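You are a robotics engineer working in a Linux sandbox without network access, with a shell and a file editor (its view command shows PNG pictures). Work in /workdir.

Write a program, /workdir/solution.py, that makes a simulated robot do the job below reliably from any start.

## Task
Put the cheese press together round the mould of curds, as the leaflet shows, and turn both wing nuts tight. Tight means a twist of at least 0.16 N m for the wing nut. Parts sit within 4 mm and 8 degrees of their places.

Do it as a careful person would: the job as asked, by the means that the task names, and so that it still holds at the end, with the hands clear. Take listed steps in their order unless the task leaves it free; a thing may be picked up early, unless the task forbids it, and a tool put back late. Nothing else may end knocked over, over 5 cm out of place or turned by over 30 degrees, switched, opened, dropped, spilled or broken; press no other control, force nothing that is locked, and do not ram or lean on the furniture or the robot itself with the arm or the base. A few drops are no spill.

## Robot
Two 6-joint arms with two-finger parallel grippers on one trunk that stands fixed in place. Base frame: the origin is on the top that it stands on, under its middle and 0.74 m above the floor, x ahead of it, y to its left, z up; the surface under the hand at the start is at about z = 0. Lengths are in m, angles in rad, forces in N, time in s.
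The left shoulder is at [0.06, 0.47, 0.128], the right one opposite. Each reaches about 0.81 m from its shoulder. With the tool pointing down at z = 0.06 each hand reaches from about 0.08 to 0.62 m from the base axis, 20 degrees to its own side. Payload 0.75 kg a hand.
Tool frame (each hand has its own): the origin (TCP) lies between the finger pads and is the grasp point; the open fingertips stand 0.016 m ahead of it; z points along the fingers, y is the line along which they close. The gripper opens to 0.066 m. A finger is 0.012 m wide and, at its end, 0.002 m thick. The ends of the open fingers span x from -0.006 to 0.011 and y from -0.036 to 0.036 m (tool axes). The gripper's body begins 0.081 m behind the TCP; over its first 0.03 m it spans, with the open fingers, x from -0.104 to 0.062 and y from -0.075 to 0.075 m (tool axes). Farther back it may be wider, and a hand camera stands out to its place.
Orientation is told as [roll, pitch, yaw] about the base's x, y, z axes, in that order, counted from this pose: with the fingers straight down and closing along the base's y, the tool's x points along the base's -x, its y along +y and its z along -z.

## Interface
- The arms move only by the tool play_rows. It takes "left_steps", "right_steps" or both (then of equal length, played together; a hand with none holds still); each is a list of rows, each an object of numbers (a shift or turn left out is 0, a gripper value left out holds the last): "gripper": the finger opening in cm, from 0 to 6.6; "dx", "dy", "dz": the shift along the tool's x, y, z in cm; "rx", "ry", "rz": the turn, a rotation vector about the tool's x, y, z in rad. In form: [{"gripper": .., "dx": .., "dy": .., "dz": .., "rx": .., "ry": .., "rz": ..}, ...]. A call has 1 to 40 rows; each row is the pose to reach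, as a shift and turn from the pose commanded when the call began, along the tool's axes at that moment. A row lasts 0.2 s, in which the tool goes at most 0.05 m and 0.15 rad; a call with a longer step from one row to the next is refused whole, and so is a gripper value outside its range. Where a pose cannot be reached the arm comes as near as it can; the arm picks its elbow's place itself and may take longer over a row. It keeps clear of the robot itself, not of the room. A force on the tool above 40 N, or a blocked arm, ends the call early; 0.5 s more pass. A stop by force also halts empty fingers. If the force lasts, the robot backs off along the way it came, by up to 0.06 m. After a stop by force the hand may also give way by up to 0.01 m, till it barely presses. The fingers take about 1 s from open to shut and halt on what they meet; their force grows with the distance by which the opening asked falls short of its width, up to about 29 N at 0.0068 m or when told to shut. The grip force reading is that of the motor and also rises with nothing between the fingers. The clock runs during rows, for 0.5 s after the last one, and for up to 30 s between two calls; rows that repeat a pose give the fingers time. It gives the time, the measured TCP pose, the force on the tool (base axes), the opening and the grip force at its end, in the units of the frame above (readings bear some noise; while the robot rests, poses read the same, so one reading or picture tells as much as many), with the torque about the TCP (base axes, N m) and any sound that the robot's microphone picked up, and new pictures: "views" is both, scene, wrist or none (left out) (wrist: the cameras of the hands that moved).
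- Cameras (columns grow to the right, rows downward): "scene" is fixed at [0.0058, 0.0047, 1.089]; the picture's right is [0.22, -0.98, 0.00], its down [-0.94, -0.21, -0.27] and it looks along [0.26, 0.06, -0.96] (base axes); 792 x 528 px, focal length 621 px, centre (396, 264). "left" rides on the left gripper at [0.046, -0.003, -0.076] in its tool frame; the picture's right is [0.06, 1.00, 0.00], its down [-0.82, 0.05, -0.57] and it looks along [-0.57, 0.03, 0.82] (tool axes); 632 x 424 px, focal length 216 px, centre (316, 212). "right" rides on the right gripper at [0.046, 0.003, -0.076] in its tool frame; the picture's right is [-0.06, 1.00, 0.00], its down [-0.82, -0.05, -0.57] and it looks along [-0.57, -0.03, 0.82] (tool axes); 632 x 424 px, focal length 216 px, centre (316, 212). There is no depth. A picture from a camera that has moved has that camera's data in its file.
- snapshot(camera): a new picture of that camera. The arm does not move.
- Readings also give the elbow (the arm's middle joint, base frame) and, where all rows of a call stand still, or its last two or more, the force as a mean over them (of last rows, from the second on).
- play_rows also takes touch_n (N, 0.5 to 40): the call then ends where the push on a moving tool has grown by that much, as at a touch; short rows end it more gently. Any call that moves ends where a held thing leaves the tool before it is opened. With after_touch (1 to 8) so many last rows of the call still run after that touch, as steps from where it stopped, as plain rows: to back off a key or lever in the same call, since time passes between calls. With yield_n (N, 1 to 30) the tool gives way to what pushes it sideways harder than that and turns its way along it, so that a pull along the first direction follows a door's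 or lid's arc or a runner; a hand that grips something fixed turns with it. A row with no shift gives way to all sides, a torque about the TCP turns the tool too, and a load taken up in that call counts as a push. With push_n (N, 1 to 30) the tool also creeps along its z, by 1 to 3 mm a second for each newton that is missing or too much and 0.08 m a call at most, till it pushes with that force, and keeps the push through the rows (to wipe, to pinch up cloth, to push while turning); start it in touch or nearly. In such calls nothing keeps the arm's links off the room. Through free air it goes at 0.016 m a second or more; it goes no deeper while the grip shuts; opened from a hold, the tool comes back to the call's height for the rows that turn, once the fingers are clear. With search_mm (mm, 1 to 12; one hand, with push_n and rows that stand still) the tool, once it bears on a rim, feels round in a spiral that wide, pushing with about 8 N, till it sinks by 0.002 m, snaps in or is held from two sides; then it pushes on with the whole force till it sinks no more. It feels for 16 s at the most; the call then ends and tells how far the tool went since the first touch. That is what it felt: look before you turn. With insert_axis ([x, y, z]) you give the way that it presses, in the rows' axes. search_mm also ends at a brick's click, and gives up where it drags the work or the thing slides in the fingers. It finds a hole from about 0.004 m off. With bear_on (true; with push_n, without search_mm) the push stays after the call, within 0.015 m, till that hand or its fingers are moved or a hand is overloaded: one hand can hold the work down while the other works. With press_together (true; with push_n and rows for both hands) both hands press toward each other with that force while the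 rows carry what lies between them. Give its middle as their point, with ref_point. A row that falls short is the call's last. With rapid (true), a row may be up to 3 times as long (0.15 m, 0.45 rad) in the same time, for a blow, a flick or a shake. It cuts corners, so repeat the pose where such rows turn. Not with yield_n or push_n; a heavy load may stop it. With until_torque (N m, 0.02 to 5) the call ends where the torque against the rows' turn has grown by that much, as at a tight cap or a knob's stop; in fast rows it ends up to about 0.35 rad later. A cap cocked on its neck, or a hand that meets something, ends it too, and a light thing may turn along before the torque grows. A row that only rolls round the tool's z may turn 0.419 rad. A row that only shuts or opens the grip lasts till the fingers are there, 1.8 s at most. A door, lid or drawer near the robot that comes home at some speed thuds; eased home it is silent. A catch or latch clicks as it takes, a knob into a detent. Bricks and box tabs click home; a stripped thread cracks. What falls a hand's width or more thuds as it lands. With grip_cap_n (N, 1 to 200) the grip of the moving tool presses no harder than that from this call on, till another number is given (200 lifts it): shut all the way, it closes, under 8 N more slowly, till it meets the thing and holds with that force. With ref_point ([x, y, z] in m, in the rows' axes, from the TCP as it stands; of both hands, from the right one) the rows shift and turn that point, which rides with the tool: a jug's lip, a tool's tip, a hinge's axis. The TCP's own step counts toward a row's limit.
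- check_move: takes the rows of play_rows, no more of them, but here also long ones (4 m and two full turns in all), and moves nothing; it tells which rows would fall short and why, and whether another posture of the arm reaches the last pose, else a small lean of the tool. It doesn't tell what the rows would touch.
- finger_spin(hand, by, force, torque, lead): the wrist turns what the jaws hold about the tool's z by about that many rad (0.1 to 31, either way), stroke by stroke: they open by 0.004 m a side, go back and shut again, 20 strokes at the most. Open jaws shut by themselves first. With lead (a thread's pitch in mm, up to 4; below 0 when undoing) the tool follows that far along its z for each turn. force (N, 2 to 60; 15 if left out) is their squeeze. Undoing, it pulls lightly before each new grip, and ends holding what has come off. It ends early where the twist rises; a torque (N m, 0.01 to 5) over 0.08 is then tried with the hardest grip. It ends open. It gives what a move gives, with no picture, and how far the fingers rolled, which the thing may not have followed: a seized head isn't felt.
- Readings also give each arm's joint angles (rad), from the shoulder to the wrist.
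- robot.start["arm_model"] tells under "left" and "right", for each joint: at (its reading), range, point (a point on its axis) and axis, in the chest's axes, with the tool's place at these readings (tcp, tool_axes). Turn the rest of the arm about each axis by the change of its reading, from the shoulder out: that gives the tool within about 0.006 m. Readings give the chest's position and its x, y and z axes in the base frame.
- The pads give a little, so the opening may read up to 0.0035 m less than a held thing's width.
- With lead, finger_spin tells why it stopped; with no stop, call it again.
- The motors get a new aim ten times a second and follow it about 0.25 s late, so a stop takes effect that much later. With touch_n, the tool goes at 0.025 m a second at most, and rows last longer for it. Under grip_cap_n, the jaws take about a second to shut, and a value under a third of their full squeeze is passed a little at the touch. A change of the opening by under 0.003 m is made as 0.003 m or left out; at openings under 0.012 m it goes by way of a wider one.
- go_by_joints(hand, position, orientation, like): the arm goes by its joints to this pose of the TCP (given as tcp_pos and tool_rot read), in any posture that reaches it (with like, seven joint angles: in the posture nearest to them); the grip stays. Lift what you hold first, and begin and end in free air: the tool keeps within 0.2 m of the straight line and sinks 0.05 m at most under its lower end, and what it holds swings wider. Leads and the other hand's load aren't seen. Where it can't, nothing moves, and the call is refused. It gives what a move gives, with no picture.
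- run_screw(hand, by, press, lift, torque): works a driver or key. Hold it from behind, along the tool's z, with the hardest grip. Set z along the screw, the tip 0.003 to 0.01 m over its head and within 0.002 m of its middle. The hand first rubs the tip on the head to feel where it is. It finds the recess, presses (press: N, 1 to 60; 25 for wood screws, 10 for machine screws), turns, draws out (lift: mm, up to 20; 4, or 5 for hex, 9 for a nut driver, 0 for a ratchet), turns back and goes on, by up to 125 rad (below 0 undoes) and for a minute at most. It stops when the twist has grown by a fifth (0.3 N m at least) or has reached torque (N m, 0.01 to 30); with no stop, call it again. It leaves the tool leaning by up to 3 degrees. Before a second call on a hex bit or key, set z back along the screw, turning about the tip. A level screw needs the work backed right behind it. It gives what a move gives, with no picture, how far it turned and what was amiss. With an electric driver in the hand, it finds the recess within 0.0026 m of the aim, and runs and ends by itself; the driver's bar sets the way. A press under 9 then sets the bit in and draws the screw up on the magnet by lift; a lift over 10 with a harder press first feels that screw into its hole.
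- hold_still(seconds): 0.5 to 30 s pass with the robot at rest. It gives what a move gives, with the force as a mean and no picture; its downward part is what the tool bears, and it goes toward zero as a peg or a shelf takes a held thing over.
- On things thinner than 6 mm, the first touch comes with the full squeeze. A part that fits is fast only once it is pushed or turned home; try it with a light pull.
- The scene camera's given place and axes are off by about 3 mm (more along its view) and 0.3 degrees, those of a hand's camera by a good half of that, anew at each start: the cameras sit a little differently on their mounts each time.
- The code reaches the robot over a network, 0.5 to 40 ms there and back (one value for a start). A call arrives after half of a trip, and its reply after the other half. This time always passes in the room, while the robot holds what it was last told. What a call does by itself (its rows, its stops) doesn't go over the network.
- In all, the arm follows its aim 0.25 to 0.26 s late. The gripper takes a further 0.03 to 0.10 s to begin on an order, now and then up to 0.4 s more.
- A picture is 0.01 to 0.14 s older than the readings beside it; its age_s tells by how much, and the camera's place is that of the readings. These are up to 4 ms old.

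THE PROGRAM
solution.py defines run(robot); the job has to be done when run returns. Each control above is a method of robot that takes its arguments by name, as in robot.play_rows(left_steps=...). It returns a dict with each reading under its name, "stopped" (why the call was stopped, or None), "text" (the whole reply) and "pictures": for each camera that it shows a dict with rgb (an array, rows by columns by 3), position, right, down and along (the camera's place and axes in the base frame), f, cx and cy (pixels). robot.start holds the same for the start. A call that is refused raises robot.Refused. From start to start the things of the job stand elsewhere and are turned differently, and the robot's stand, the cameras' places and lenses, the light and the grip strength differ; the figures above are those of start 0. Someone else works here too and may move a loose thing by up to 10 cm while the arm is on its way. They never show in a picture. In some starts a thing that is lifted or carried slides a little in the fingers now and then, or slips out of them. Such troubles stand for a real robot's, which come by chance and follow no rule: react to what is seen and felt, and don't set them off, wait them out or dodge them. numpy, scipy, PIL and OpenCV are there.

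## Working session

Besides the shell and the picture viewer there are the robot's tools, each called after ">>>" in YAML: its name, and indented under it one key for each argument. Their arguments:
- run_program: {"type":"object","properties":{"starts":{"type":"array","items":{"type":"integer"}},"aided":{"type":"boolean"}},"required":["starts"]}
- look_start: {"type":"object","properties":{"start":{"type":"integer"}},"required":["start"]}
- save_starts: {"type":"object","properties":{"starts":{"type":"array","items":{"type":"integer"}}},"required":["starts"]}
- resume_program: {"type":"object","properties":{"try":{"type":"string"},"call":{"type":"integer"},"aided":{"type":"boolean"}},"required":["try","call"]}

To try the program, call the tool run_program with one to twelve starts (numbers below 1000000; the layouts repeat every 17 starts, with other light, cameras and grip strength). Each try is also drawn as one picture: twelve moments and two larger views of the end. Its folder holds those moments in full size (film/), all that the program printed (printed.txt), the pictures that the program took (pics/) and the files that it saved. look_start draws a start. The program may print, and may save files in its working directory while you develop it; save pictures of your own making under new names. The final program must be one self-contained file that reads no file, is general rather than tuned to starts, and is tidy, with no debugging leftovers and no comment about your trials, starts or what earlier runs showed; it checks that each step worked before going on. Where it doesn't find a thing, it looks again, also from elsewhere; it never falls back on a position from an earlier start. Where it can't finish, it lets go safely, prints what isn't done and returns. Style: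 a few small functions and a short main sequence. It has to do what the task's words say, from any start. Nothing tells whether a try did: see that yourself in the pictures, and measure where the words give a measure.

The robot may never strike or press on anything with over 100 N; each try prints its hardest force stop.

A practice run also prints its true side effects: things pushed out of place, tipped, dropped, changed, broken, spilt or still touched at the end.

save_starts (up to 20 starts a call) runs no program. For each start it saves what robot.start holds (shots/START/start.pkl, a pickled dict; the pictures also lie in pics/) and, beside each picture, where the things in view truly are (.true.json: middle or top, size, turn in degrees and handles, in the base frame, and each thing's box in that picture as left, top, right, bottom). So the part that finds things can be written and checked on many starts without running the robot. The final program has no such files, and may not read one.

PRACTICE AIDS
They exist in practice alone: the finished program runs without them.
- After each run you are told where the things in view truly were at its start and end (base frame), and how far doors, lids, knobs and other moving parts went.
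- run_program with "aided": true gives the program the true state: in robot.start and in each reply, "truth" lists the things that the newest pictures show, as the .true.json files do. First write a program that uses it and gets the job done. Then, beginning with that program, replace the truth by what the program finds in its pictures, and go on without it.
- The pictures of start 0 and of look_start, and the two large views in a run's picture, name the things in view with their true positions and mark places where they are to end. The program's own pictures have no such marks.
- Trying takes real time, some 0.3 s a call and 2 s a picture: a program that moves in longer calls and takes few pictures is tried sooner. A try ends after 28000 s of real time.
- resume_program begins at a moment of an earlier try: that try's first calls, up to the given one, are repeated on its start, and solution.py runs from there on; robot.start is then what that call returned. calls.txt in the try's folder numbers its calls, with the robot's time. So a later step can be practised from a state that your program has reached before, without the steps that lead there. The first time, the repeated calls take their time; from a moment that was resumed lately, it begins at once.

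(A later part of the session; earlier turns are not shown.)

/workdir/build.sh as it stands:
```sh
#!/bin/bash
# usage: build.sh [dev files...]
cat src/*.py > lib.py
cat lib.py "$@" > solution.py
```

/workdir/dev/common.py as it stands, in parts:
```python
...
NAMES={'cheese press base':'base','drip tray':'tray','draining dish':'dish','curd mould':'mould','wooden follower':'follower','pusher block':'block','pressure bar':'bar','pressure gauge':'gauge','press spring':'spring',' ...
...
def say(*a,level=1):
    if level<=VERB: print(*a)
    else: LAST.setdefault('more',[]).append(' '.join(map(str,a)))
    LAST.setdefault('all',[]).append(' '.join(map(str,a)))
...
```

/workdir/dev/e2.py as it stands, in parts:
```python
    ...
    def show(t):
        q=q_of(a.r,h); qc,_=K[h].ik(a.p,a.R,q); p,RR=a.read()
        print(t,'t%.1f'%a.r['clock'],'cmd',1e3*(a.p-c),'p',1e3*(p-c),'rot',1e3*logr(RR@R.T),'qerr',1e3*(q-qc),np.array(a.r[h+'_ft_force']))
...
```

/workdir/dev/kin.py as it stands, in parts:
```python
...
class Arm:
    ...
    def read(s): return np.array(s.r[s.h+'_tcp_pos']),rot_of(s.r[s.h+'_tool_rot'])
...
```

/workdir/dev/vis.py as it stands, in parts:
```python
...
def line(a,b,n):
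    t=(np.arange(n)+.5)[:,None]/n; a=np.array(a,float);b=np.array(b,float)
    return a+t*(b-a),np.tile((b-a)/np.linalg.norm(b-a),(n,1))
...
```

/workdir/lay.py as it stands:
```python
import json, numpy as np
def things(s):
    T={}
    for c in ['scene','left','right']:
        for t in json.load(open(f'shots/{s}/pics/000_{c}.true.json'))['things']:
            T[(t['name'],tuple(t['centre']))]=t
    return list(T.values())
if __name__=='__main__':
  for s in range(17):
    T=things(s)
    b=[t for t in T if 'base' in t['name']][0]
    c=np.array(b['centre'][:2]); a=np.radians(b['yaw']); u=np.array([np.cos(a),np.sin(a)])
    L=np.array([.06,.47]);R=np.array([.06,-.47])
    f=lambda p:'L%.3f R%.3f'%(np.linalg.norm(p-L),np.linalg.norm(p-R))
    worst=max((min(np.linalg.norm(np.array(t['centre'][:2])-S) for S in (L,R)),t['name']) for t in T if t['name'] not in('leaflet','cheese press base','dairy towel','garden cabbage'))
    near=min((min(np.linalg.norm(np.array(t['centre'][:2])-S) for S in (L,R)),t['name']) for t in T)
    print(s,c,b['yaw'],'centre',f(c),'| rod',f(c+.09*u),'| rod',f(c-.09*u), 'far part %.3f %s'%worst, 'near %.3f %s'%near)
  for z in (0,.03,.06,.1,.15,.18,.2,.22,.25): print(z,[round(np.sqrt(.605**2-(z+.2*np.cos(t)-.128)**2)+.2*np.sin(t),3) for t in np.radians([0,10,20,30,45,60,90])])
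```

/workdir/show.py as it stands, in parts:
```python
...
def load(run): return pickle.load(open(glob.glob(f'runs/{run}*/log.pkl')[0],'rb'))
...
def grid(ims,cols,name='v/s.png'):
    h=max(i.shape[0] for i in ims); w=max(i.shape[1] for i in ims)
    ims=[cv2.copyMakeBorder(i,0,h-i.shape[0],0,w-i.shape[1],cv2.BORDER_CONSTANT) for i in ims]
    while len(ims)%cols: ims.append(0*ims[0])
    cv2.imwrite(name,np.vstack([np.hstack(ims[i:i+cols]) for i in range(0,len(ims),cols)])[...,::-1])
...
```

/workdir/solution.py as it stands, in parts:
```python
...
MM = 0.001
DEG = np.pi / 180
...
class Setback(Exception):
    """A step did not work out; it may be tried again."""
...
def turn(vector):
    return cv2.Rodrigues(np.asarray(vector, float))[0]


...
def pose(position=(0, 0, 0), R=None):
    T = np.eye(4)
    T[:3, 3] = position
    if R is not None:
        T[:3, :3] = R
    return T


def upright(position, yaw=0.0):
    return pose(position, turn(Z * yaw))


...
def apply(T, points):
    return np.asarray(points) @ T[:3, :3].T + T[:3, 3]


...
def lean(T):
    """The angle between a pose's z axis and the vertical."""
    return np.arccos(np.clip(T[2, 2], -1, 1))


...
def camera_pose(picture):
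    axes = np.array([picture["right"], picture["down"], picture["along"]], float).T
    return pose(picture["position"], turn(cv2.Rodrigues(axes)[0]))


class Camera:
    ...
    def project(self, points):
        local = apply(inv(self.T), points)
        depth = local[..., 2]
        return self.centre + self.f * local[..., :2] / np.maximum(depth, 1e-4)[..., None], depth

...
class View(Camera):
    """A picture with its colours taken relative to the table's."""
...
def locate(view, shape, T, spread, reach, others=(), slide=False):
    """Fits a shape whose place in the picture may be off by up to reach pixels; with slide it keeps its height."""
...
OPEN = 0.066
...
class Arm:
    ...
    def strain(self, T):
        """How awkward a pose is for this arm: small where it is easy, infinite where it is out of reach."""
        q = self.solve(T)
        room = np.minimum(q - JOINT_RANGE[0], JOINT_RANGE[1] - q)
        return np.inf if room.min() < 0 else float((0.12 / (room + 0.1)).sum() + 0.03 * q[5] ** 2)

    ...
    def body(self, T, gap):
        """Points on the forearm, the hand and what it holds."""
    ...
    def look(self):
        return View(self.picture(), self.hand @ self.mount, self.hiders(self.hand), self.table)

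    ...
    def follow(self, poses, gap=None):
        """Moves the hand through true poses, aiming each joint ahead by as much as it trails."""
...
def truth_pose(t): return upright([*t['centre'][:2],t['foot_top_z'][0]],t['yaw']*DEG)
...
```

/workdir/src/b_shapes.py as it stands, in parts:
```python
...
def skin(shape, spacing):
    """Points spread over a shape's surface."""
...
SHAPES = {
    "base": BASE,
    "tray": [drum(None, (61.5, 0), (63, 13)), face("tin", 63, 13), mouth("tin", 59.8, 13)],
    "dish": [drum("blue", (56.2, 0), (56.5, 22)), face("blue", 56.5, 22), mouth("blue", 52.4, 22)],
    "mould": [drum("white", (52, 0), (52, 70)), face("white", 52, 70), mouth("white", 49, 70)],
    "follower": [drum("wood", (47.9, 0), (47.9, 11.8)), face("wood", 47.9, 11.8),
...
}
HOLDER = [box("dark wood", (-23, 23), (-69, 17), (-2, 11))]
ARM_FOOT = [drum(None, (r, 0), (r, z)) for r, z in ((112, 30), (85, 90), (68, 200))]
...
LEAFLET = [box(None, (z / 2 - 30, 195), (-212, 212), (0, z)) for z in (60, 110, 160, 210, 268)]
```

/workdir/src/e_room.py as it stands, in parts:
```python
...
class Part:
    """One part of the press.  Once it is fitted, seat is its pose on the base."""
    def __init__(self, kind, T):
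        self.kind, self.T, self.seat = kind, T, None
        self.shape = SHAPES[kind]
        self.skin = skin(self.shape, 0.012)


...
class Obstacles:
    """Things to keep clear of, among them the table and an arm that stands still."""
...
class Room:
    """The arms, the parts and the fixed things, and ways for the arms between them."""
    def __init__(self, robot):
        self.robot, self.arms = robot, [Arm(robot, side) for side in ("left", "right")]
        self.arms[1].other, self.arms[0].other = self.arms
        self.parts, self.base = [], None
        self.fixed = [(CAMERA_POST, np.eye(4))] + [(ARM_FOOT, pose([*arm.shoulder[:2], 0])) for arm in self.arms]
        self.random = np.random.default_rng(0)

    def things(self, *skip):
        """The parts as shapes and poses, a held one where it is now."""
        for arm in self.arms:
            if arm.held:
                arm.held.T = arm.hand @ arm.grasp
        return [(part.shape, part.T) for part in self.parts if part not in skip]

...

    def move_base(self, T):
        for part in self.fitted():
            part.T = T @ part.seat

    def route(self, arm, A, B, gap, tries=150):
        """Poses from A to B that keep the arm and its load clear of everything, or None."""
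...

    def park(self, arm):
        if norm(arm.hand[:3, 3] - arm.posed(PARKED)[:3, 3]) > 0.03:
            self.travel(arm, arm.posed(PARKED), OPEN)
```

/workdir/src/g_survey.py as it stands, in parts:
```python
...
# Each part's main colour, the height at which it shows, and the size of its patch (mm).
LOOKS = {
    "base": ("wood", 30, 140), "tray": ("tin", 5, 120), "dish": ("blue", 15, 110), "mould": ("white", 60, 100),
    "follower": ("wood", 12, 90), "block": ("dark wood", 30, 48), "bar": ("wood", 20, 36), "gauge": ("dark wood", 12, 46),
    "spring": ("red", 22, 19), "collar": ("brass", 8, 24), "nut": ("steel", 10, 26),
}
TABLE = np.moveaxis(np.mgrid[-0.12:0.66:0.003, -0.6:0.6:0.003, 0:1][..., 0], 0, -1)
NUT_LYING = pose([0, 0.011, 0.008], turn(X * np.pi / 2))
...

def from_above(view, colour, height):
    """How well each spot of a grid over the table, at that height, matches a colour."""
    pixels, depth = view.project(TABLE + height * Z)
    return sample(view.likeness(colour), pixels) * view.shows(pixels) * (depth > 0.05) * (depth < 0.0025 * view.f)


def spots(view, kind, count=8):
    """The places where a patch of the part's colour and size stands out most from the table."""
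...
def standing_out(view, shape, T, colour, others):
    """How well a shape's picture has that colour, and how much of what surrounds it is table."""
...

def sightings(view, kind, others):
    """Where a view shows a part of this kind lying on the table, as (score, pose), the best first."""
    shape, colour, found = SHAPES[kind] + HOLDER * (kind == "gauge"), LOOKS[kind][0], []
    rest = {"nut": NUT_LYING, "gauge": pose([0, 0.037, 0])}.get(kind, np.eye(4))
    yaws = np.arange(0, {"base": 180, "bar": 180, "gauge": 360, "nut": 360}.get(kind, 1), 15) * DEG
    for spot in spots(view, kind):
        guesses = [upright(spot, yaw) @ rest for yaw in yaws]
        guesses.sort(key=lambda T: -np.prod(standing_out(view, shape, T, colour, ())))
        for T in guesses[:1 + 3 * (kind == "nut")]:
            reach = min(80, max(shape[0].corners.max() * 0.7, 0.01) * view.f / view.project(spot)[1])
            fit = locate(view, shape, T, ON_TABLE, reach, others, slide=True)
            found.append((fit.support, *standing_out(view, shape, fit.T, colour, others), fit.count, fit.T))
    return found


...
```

```bash
cd /workdir && python - <<'E'
p='src/g_survey.py'; s=open(p).read()
a=s.index("TABLE = np.moveaxis"); b=s.index("def from_above")
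s=s[:a]+'''TABLE = np.moveaxis(np.mgrid[-0.12:0.72:0.003, -0.6:0.6:0.003, 0:1][..., 0], 0, -1)
ON_TABLE = np.array([5 * MM, 5 * MM, 0.5 * MM, 0.1 * DEG, 0.1 * DEG, 8 * DEG])
# The ways in which a part may rest on the table, if not just upright.
RESTS = {
    "gauge": [pose([0, 0.026, 0.002])],
    "spring": [np.eye(4), pose([0, 0.015, 0.0095], turn(X * np.pi / 2))],
    "nut": [pose([0, 0.011, 0.0078], turn(X * np.pi / 2)), np.eye(4)],
}
PAIRS = ("spring", "collar", "nut")


'''+s[b:]
s=s.replace('''LOOKS = {
    "base": ("wood", 30, 140), "tray": ("tin", 5, 120), "dish": ("blue", 15, 110), "mould": ("white", 60, 100),
    "follower": ("wood", 12, 90), "block": ("dark wood", 30, 48), "bar": ("wood", 20, 36), "gauge": ("dark wood", 12, 46),
''','''LOOKS = {
    "base": ("wood", 30, 140), "bar": ("wood", 20, 36), "mould": ("white", 60, 100), "dish": ("blue", 15, 110),
    "tray": ("tin", 5, 120), "follower": ("wood", 12, 90), "gauge": ("dark wood", 12, 46), "block": ("dark wood", 30, 48),
''')
a=s.index("def sightings(")
s=s[:a]+'''def sightings(room, view, kind):
    """Where a view shows a part of this kind on a free spot of the table, as (score, pose), the best first."""
    shape, colour, found = SHAPES[kind] + HOLDER * (kind == "gauge"), LOOKS[kind][0], []
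    others = room.things()
    taken = Obstacles([thing for thing in room.fixed + others if (thing[0], kind) != (HOLDER, "gauge")], table=False)
    for spot, rest in itertools.product(spots(view, kind), RESTS.get(kind, [np.eye(4)])):
        if taken.distance(spot[None]) > 0:
            yaws = np.arange(0, 1 if kind in ROUND and lean(rest) == 0 else 360, 15) * DEG
            guesses = [upright(spot, yaw) @ rest for yaw in yaws]
            guesses.sort(key=lambda T: -np.prod(standing_out(view, shape, T, colour, ())))
            for T in guesses[:5 if kind == "nut" else 1]:
                reach = min(80, max(shape[0].corners.max() * 0.7, 0.01) * view.f / view.project(spot)[1])
                fit = locate(view, shape, T, ON_TABLE, reach, others, slide=True)
                score = fit.support * fit.weakest * np.prod(standing_out(view, shape, fit.T, colour, others)) ** 0.5
                if fit.support > 0.55 and score > 0.25 and taken.distance(fit.T[None, :3, 3]) > 0:
                    found.append((score, fit.T))
    return sorted(found, key=lambda sighting: -sighting[0])


def missing(room, kind):
    return 1 + (kind in PAIRS) - sum(part.kind == kind for part in room.parts)


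def notice(room, view, kind, ruled_out=()):
    """Adds the missing parts of a kind that a view shows, and returns them."""
    new = []
    for score, T in sightings(room, view, kind) if missing(room, kind) else []:
        if missing(room, kind) and all(norm(T[:2, 3] - P[:2, 3]) > 0.03 for P in [*ruled_out, *(part.T for part in new)]):
            new.append(Part(kind, T))
            room.parts.append(new[-1])
            say("   noticed", kind, T[:3, 3] * 1e3, "lean %.0f score %.2f" % (lean(T) / DEG, score), level=2)
            if kind == "gauge":
                room.fixed = [thing for thing in room.fixed if thing[0] is not HOLDER] + [(HOLDER, T)]
    return new


def find_leaflet(view):
    """The middle of the leaflet's foot: where a wide white band begins behind bare table."""
    white, table = (cv2.blur(from_above(view, name, 0).astype(np.float32), (140, 7)) for name in ("white", "table"))
    score = np.roll(white - table, -4, 0) + np.roll(table, 4, 0)
    return upright(TABLE[np.unravel_index(score.argmax(), score.shape)]), score.max()


def overview(room):
    """The scene camera's view with both arms out of the way."""
    for arm in room.arms:
        room.park(arm)
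    picture = room.robot.snapshot(camera="scene")["pictures"]["scene"]
    return View(picture, room.scene_error @ camera_pose(picture))


def viewpoints(room, arm, point, rises, distances):
    """Clear hand poses from which the camera shows a point, from within these elevations and distances."""
    obstacles = room.obstacles(arm)
    for _ in range(4000):
        side, dip, roll, rise, distance = room.random.uniform(*np.c_[[-np.pi, np.pi], [0.2, 0.62], [-0.4, 0.4], rises, distances])
        R = turn(Z * side) @ turn(Y * (np.pi / 2 + rise)) @ turn(Z * (roll - np.pi / 2))
        T = pose(point - distance * R[:, 2], R @ turn(-X * dip)) @ inv(arm.mount)
        if arm.strain(T) < 2.2 and obstacles.distance(arm.body(T, OPEN)) >= 0.03:
            yield T


def close_look(room, point, distance):
    """A view of a point on the table from above, by whichever arm gets there; None if neither does."""
    for arm in sorted(room.arms, key=lambda arm: norm(arm.shoulder - point)):
        room.park(arm.other)
        poses = itertools.islice(viewpoints(room, arm, point, (0.9, 1.5), (distance, distance + 0.06)), 8)
        if room.travel_to_any(arm, sorted(poses, key=arm.strain)):
            return arm.look()
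    return None


def inspect(room, part):
    """Finds a loose part anew from near by; returns what is found of its kind there."""
    view = close_look(room, part.T[:3, 3], 0.15 + 0.5 * part.size)
    room.parts.remove(part)
    return notice(room, view, part.kind) if view else []


def find(room, kind):
    """The loose parts of a kind, each checked from near by; failing that, the whole table is searched for one."""
    ruled_out, places = [], list(itertools.product((0.02, 0.22, 0.42), (-0.4, -0.14, 0.14, 0.4))) * 2
    for place in [None, None] + places:
        for _ in range(3):
            for part in [part for part in room.loose(kind) if not part.checked]:
                found = inspect(room, part)
                ruled_out += [] if found else [part.T]
                for new in found:
                    new.checked = norm(new.T[:3, 3] - part.T[:3, 3]) < 0.04
        if room.loose(kind):
            return room.loose(kind)
        view = overview(room) if place is None else close_look(room, np.array([*place, 0]), 0.27)
        if view:
            notice(room, view, kind, ruled_out)
    raise Setback("no %s can be found" % kind)

'''
open(p,'w').write(s)

p='src/b_shapes.py'; s=open(p).read()
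s=s.replace("HOLDER = [box",'ROUND = ("tray", "dish", "mould", "follower", "block", "spring", "collar")\nHOLDER = [box').replace("900))]\n\nLEAFLET","900))]\nLEAFLET")
open(p,'w').write(s)

p='src/e_room.py'; s=open(p).read()
s=s.replace('''        self.kind, self.T, self.seat = kind, T, None
        self.shape = SHAPES[kind]
        self.skin = skin(self.shape, 0.012)
''','''        self.kind, self.T, self.seat, self.checked = kind, T, None, False
        self.shape = SHAPES[kind]
        self.skin = skin(self.shape, 0.012)
        self.size = np.ptp(self.skin, axis=0).max()
''')
s=s.replace("        self.parts, self.base = [], None\n","        self.parts, self.base, self.scene_error = [], None, np.eye(4)\n")
s=s.replace('''    def move_base(self, T):''','''    def loose(self, kind):
        return [part for part in self.parts if part.kind == kind and part.seat is None]

    def move_base(self, T):''')
s=s.replace('''    def park(self, arm):''','''    def travel_to_any(self, arm, options):
        """Takes an empty hand to the first of these poses that has a clear way; tells whether there was one."""
        for T in options:
            poses = self.route(arm, arm.hand, T, OPEN, 40)
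            if poses:
                arm.follow(poses, OPEN)
                return True
        return False

    def park(self, arm):''')
open(p,'w').write(s)
E
cat > an33.py <<'E'
from solution import *
from lay import things
import sys,json
from multiprocessing import Pool
class Fake:
    def __init__(s,start): s.start=start
def job(s):
    st=pickle.load(open(f'shots/{s}/start.pkl','rb')); v=View(st['pictures']['scene']); all_=things(s)+things(s%17)+things(s%17+17); tr=[t for t in all_ if t['name'] in NAMES]; out=[]
    room=Room(Fake(st)); T,sc=find_leaflet(v); L=[t for t in all_ if t['name']=='leaflet']; t0=time.time()
    out.append('%d leaf %.2f %s'%(s,sc,((T[:2,3]-L[0]['centre'][:2]+[.096,0])*1e3).round() if L else T[:2,3])); room.fixed.append((LEAFLET,T))
    for kind in LOOKS:
        C=[np.array(t['centre'][:2]) for t in tr if NAMES[t['name']]==kind]; LAST['all']=[]
        for p,l in zip(notice(room,v,kind),LAST['all']):
            d=min([norm(apply(p.T,[0,0,.011*(kind=='nut')])[:2]-c) for c in C]+[1]); out.append(kind[:3]+l[-3:]+('' if d<.02 else '!FALSE(%.2f,%.2f)'%tuple(p.T[:2,3]))+('^' if (lean(p.T)>1)!=(kind=='nut') else ''))
    return ' '.join(out)+' %.0fs'%(time.time()-t0)
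if __name__=='__main__':
    for r in Pool(2).map(job,list(map(int,sys.argv[1:])) or range(0,34,2)): print(r)
E
./build.sh dev/common.py; python an33.py
```

```text
0 leaf 1.37 [ 3. -4.] bar.75 dis.55 blo.67 spr.33 col.64 nut.94 nut.72 9s
2 leaf 1.22 [  5. -49.] bar.85 mou.71 dis.51 fol.61 blo.33 col.74 col.63 nut.62 nut.45 8s
4 leaf 0.99 [ 3. 11.] mou.70 dis.69 fol.36 spr.81 spr.69 col.89 col.80 nut.54 nut.27^ 8s
6 leaf 1.22 [0. 2.] bar.57 mou.33 dis.39 tra.31 fol.72 blo.74 spr.37 col.68 nut.96 nut.93 9s
8 leaf 1.19 [-8. -1.] bar.79 dis.43 fol.67 blo.81 spr.79 spr.40 col.82 col.35 nut.26^ nut.26!FALSE(0.21,-0.23) 7s
10 leaf 1.09 [ 8. -4.] bar.78 dis.32 blo.53 spr.64 col.44 nut.89 nut.81 9s
12 leaf 1.51 [0.6  0.07] bas.65 bar.83 mou.69 dis.68 tra.39 fol.72 blo.57 spr.77 spr.32 col.81 col.78 nut.87 nut.38!FALSE(0.05,0.01)^ 8s
14 leaf 0.73 [-374. -113.] bar.61 dis.43 tra.36 spr.26 col.83 col.27 nut.70 5s
16 leaf 1.00 [86. 24.] bar.85 dis.36 fol.71 spr.80 spr.44 col.62 nut.70 nut.27!FALSE(0.26,-0.22) 10s
18 leaf 1.00 [104. -17.] bar.69 mou.49 dis.51 blo.59 spr.63 spr.28 col.84 col.70 nut.48 nut.41!FALSE(0.06,0.01)^ 9s
20 leaf 1.16 [ 1. -7.] bar.85 dis.37 blo.75 spr.75 spr.35 col.87 col.87 nut.62 nut.41 9s
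22 leaf 1.24 [0. 2.] bas.50 bar.88 mou.45 dis.36 fol.44 spr.75 nut.66 nut.28!FALSE(0.35,0.19) 9s
24 leaf 1.13 [ 1. -1.] bas.43 bar.75 mou.37 spr.73 spr.31 col.83 col.72 nut.73 7s
26 leaf 0.99 [109. -26.] bar.67 mou.64 dis.46 tra.25 spr.76 spr.74 col.83 col.53 nut.67 nut.28!FALSE(0.44,-0.22)^ 8s
28 leaf 1.72 [-6. -7.] mou.31 tra.58 fol.67 gau.29!FALSE(0.35,0.32) blo.63 spr.79 spr.60 col.70 nut.82 nut.60 11s
30 leaf 0.95 [ 4. 39.] bar.55 mou.39 tra.30 blo.63 spr.35 spr.33 col.87 col.75 nut.90 nut.28!FALSE(0.02,-0.05)^ 11s
32 leaf 1.29 [ -1. -12.] bar.60 dis.43 blo.59 spr.42 spr.35 col.83 col.63 nut.94 nut.27!FALSE(0.44,0.14)^ 9s
```

```bash
cd /workdir && cat > an40.py <<'E'
from solution import *
from lay import things
import show
ims=[]
for s in (14,16,18,26):
    st=pickle.load(open(f'shots/{s}/start.pkl','rb')); v=View(st['pictures']['scene']); im=v.image.astype(np.uint8).copy(); T,_=find_leaflet(v)
    p=v.project(apply(T,[[0,-.21,0],[0,.21,0]]))[0].astype(int); cv2.line(im,tuple(p[0].tolist()),tuple(p[1].tolist()),(255,0,255),2); ims.append(im)
show.grid(ims,2)
for s in (0,2,4,6,8,10,14,20):
    st=pickle.load(open(f'shots/{s}/start.pkl','rb')); v=View(st['pictures']['scene']); o=[]
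    for t in things(s):
        k=NAMES.get(t['name'])
        if k in('base','tray','gauge'):
            T=truth_pose(t); sh=SHAPES[k]+HOLDER*(k=='gauge'); f=locate(v,sh,T,ON_TABLE,20,[],slide=True); o.append('%s %.2f %.2f %.2f %.2f'%(k,f.support,f.weakest,*standing_out(v,sh,f.T,LOOKS[k][0],[])))
    print(s,o)
E
python an40.py
```

```text
0 ['base 0.89 0.87 0.87 0.71', 'tray 0.41 0.36 0.66 0.60', 'gauge 0.74 0.66 0.62 0.52']
2 ['base 0.91 0.88 0.85 0.73', 'tray 0.63 0.61 0.74 0.39', 'gauge 0.90 0.76 0.53 0.41']
4 ['base 0.88 0.86 0.88 0.80', 'tray 0.45 0.42 0.58 0.59', 'gauge 0.50 0.48 0.59 0.41']
6 ['base 0.88 0.83 0.84 0.73', 'tray 0.59 0.57 0.89 0.85', 'gauge 0.57 0.51 0.54 0.80']
8 ['base 0.57 0.45 0.61 0.63', 'tray 0.56 0.49 0.59 0.37', 'gauge 0.84 0.76 0.54 0.46']
10 ['base 0.87 0.83 0.74 0.58', 'tray 0.56 0.51 0.88 0.57', 'gauge 0.26 0.20 0.11 0.19']
14 ['base 0.78 0.73 0.83 0.90', 'tray 0.64 0.62 0.90 0.79', 'gauge 0.88 0.82 0.57 0.72']
20 ['base 0.74 0.60 0.63 0.72', 'tray 0.56 0.51 0.85 0.66', 'gauge 0.86 0.78 0.62 0.67']
```

View /workdir/v/s.png

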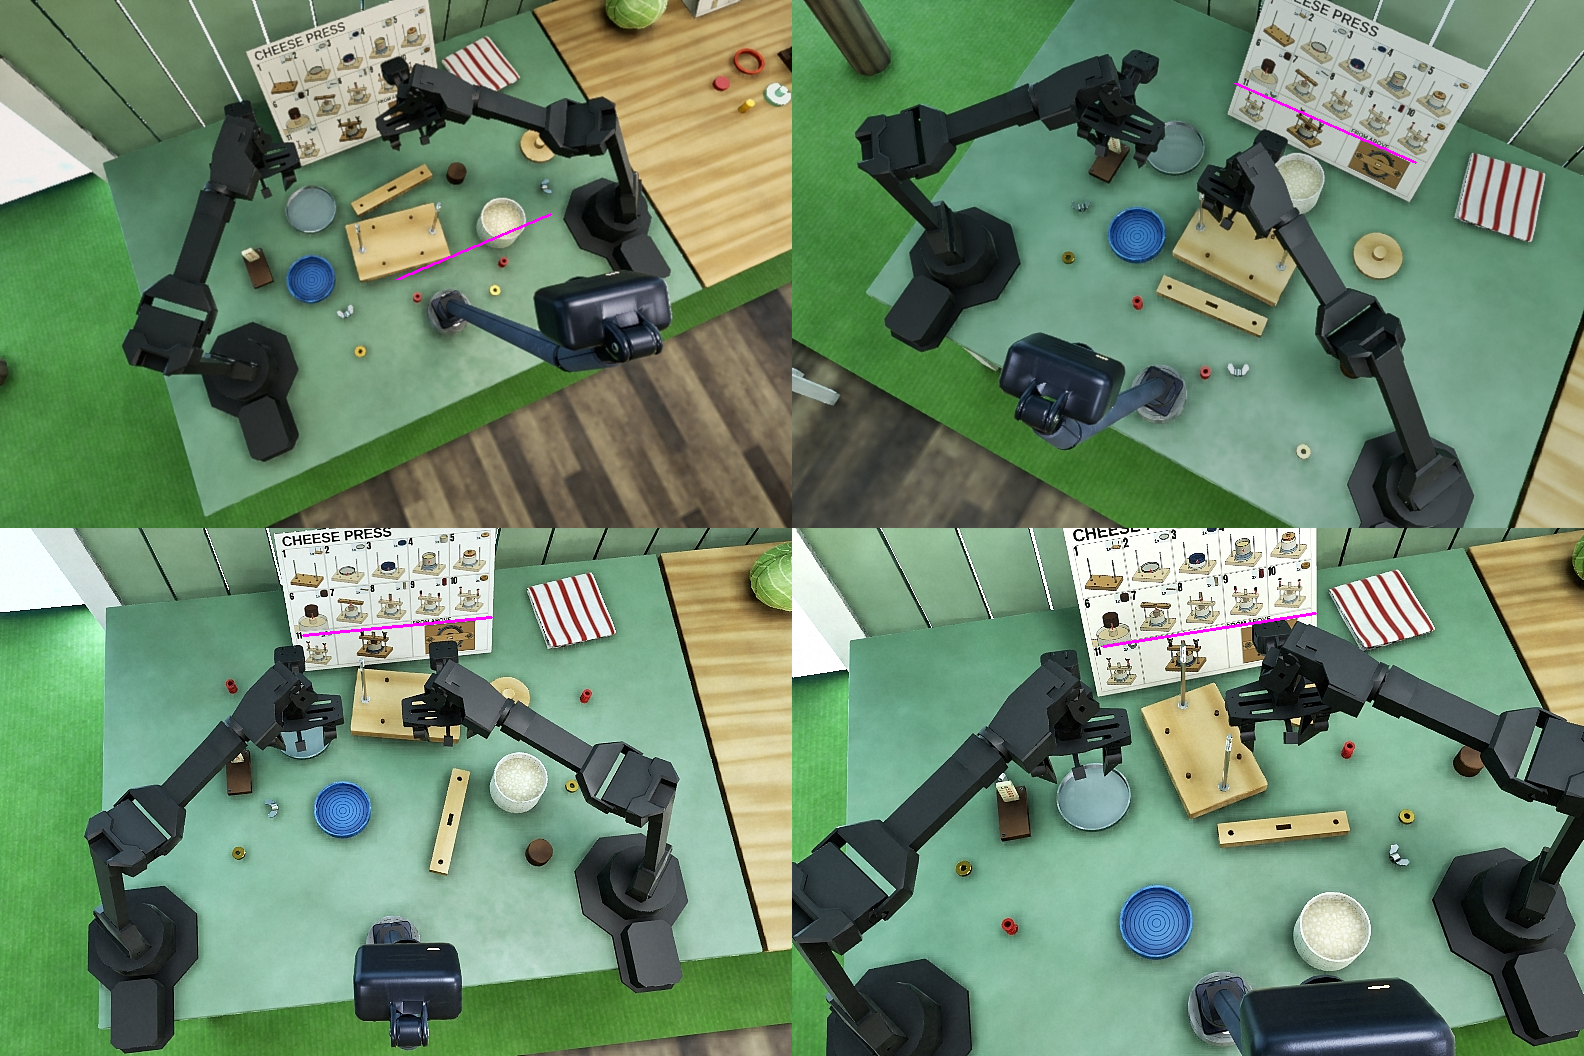

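```bash
cd /workdir && wc -l src/*.py dev/*.py && cat build.sh mk.sh && cat src/a_geo.py src/b_shapes.py
```

```text
    90 src/a_geo.py
   103 src/b_shapes.py
   247 src/c_sight.py
   266 src/d_arm.py
   128 src/e_room.py
    67 src/f_calibrate.py
   148 src/g_survey.py
   289 src/h_handle.py
    30 src/i_nuts.py
    66 src/j_drag.py
     3 dev/_state.py
    73 dev/common.py
    28 dev/e1.py
    17 dev/e10.py
    19 dev/e11.py
    27 dev/e2.py
    26 dev/e3.py
    44 dev/e5.py
    12 dev/e6.py
    25 dev/e7.py
    15 dev/e8.py
    22 dev/e9.py
    63 dev/kin.py
    82 dev/vis.py
  1890 total
#!/bin/bash
# usage: build.sh [dev files...]
cat src/*.py > lib.py
cat lib.py "$@" > solution.py
#!/bin/bash
# usage: mk.sh run_dir call devfile...   (embeds the saved state for resume_program)
python - "$1" "$2" > dev/_state.py <<'P'
import sys,base64,zlib
print("import base64,zlib\nSTATE=pickle.loads(zlib.decompress(base64.b64decode(%r)))\nCALL0=%s"%(base64.b64encode(zlib.compress(open('runs/%s/state_%s.pkl'%tuple(sys.argv[1:]),'rb').read())),sys.argv[2]))
P
shift 2; ./build.sh dev/common.py dev/_state.py "$@"
"""Puts the cheese press together as its leaflet shows and turns both wing nuts tight.

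Every part is modelled as a few convex solids.  The same models serve to find the parts in the
pictures, to calibrate the arms and to plan moves that touch nothing.  Poses are 4 x 4 matrices.
"""
import itertools

import cv2
import numpy as np
from numpy.linalg import inv, norm
from scipy.ndimage import gaussian_filter1d
from scipy.optimize import least_squares
from scipy.spatial import ConvexHull, KDTree

MM = 0.001
DEG = np.pi / 180
X, Y, Z = np.eye(3)
DOWN = np.diag([-1.0, 1.0, -1.0])


class Setback(Exception):
    """A step did not work out; it may be tried again."""


# ---------------------------------------------------------------- geometry

def turn(vector):
    return cv2.Rodrigues(np.asarray(vector, float))[0]


def turn_vector(R):
    axis = np.array([R[2, 1] - R[1, 2], R[0, 2] - R[2, 0], R[1, 0] - R[0, 1]]) / 2
    angle = np.arctan2(norm(axis), (np.trace(R) - 1) / 2)
    return cv2.Rodrigues(R)[0].ravel() if angle > 3 else axis / np.sinc(angle / np.pi)


def pose(position=(0, 0, 0), R=None):
    T = np.eye(4)
    T[:3, 3] = position
    if R is not None:
        T[:3, :3] = R
    return T


def upright(position, yaw=0.0):
    return pose(position, turn(Z * yaw))


def moved(T, shift=(0, 0, 0), spin=(0, 0, 0)):
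    """T shifted, and turned about its own origin, both along the outer axes."""
    return pose(T[:3, 3] + shift, turn(spin) @ T[:3, :3])


def change(A, B):
    """The shift and the turn that take pose A to pose B."""
    return np.r_[B[:3, 3] - A[:3, 3], turn_vector(B[:3, :3] @ A[:3, :3].T)]


def between(A, B, step=0.03, swing=0.1):
    """Evenly spaced poses after A up to B."""
    d = change(A, B)
    n = int(max(1, np.ceil(norm(d[:3]) / step), np.ceil(norm(d[3:]) / swing)))
    return [moved(A, d[:3] * k / n, d[3:] * k / n) for k in range(1, n + 1)]


def apply(T, points):
    return np.asarray(points) @ T[:3, :3].T + T[:3, 3]


def unit(vector):
    return vector / norm(vector)


def wrap(angle, period=2 * np.pi):
    return (angle + period / 2) % period - period / 2


def bearing(vector):
    return np.arctan2(vector[1], vector[0])


def lean(T):
    """The angle between a pose's z axis and the vertical."""
    return np.arccos(np.clip(T[2, 2], -1, 1))


def levelled(T, height):
    return upright([T[0, 3], T[1, 3], height], bearing(T[:, 0]))


# ---------------------------------------------------------------- the parts (lengths in mm)

# Colours as log(red / green) and log(blue / green) relative to the table, with their spreads.
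COLOURS = {
    "table": (0.0, 0.0, 0.09, 0.08), "wood": (0.42, -0.18, 0.13, 0.16),
    "dark wood": (0.56, -0.05, 0.16, 0.14), "tin": (0.12, 0.22, 0.16, 0.10),
    "blue": (-0.40, 0.70, 0.40, 0.30), "white": (0.27, 0.10, 0.11, 0.13),
    "cream": (0.31, -0.02, 0.10, 0.13), "red": (1.40, 0.08, 0.55, 0.30),
    "brass": (0.36, -0.75, 0.20, 0.42), "steel": (0.20, 0.20, 0.16, 0.12),
}


FACE, HOLE = 1, -1


class Solid:
    """A convex piece of a part.  A flat one, a FACE or a HOLE, shows its outline but hides nothing."""

    def __init__(self, corners, colour=None, flat=0):
        self.corners = np.array(corners, float) * MM
        self.colour, self.flat = colour, flat
        if not flat:
            self.planes = np.unique(ConvexHull(self.corners).equations.round(7), axis=0)


def ring(radius, z, at=(0, 0)):
    a = np.linspace(0, 2 * np.pi, 48 if radius > 20 else 24, endpoint=False)
    return np.c_[at[0] + radius * np.cos(a), at[1] + radius * np.sin(a), z + 0 * a]


def drum(colour, *levels, at=(0, 0)):
    """A round solid through the given (radius, height) levels."""
    return Solid(np.vstack([ring(r, z, at) for r, z in levels]), colour)


def box(colour, xs, ys, zs, flat=0):
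    return Solid(list(itertools.product(xs, ys, zs)), colour, flat)


def mouth(colour, radius, z, at=(0, 0)):
    return Solid(ring(radius, z, at), colour, HOLE)


def face(colour, radius, z):
    return Solid(ring(radius, z), colour, FACE)


def finger(side, back, gap=0.0):
    """The last part of one finger, from its tip to that far behind the tool's origin."""
    corners = [(PAD_X + x * (8.1 - 0.235 * z + 0.0016 * z * z), side * (gap / 2 + y), z)
               for x in (-1, 1) for z in (16, 2, -back) for y in (max(0, 2 - z) / 10, 8.3 - 0.42 * z)]
    return Solid(corners, "black")


def wing(side):
    corners = [(7, 2.4), (11.6, 2.4), (20.1, 14), (18.5, 22), (12.6, 22), (7, 11)]
    return Solid([(side * x, y, z) for x, z in corners for y in (-1.5, 1.5)], "steel")


def skin(shape, spacing):
    """Points spread over a shape's surface."""
    points = []
    for solid in shape:
        for a, b, c in [] if solid.flat else solid.corners[ConvexHull(solid.corners).simplices]:
            steps = np.linspace(0, 1, int(2 * max(norm(a - b), norm(b - c), norm(c - a)) / spacing) + 2)
            points += [a + u * (b - a) + v * (c - a) for u in steps for v in steps if u + v < 1.001]
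    points = np.array(points)
    points = points[np.argsort(-norm(points - points.mean(0), axis=1))]
    return points[np.unique(np.round(points / spacing), axis=0, return_index=True)[1]]


PAD_X = 2.9
FINGERS = {side: [finger(side, 58), box("black", (-26, 32), (0, side * 42), (-80, -52))] for side in (1, -1)}
HAND_SHAPE = [box("black", (-38, 36), (-77, 77), (-105, -75)), box("black", (-38, 30), (-46, 46), (-225, -105)),
              box("black", (-108, -38), (-26, 26), (-138, -93)), box("black", (30, 62), (-13, 13), (-102, -72))]
FINGER_SKIN, HAND_SKIN = skin(FINGERS[1], 0.008), skin(HAND_SHAPE, 0.013)

ROD_X, ROD_TOP = 88 * MM, 199.2 * MM
ROD = [drum(None, (3.75, z0), (3.75, z1)) for z0, z1 in ((31, 75), (75, 120), (120, 160))] + \
      [drum("steel", (3.7, 160), (3.7, 198.5), (3, 199.2)), drum("steel", (8.5, 29.6), (8.5, 31))]
BASE = [box(None, (-111.5, 111.5), (-71.7, 71.7), (4.9, 29.6)), box("wood", (-111.5, 111.5), (-71.7, 71.7), (29.6,), FACE)] + \
       [Solid(solid.corners / MM + X * x, solid.colour) for solid in ROD for x in (-88, 88)] + \
       [drum("dark wood", (3.45, 29.6), (3.45, 38.1), at=(x, y)) for x in (-47.35, 47.35) for y in (-47.35, 47.35)]
SHAPES = {
    "base": BASE,
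    "tray": [drum(None, (61.5, 0), (63, 13)), face("tin", 63, 13), mouth("tin", 59.8, 13)],
    "dish": [drum("blue", (56.2, 0), (56.5, 22)), face("blue", 56.5, 22), mouth("blue", 52.4, 22)],
    "mould": [drum("white", (52, 0), (52, 70)), face("white", 52, 70), mouth("white", 49, 70)],
    "follower": [drum("wood", (47.9, 0), (47.9, 11.8)), face("wood", 47.9, 11.8),
                 drum("wood", (13, 11.8), (13, 29.6)), face("wood", 13, 29.6)],
    "block": [drum("dark wood", (24, 0), (24, 33.7)), face("dark wood", 24, 33.7)],
    "bar": [box("wood", (-108, 108), (-18, 18), (0, 20)), box("wood", (-108, 108), (-18, 18), (20,), FACE),
            box("wood", (-12.7, 12.7), (-4.7, 4.7), (20,), HOLE), mouth("wood", 4.7, 20, (88, 0)), mouth("wood", 4.7, 20, (-88, 0))],
    "gauge": [box("cream", (-12, 12), (-4.1, 4.1), (0, 68))],
    "spring": [drum("red", (9.45, 0), (9.45, 30)), mouth("red", 4.85, 30)],
    "collar": [drum(None, (12.25, 0), (12.25, 7.8)), face("brass", 12.25, 7.8), mouth("brass", 4.65, 7.8)],
    "nut": [drum("steel", (7.7, 0), (7.7, 10.8)), face(None, 7.7, 10.8), mouth(None, 3.7, 10.4), wing(1), wing(-1)],
}
ROUND = ("tray", "dish", "mould", "follower", "block", "spring", "collar")
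HOLDER = [box("dark wood", (-23, 23), (-69, 17), (-2, 11))]
ARM_FOOT = [drum(None, (r, 0), (r, z)) for r, z in ((112, 30), (85, 90), (68, 200))]
CAMERA_POST = [drum(None, (52, 0), (52, 60)), box(None, (-150, 25), (-25, 25), (0, 900))]
LEAFLET = [box(None, (z / 2 - 30, 195), (-212, 212), (0, z)) for z in (60, 110, 160, 210, 268)]
```

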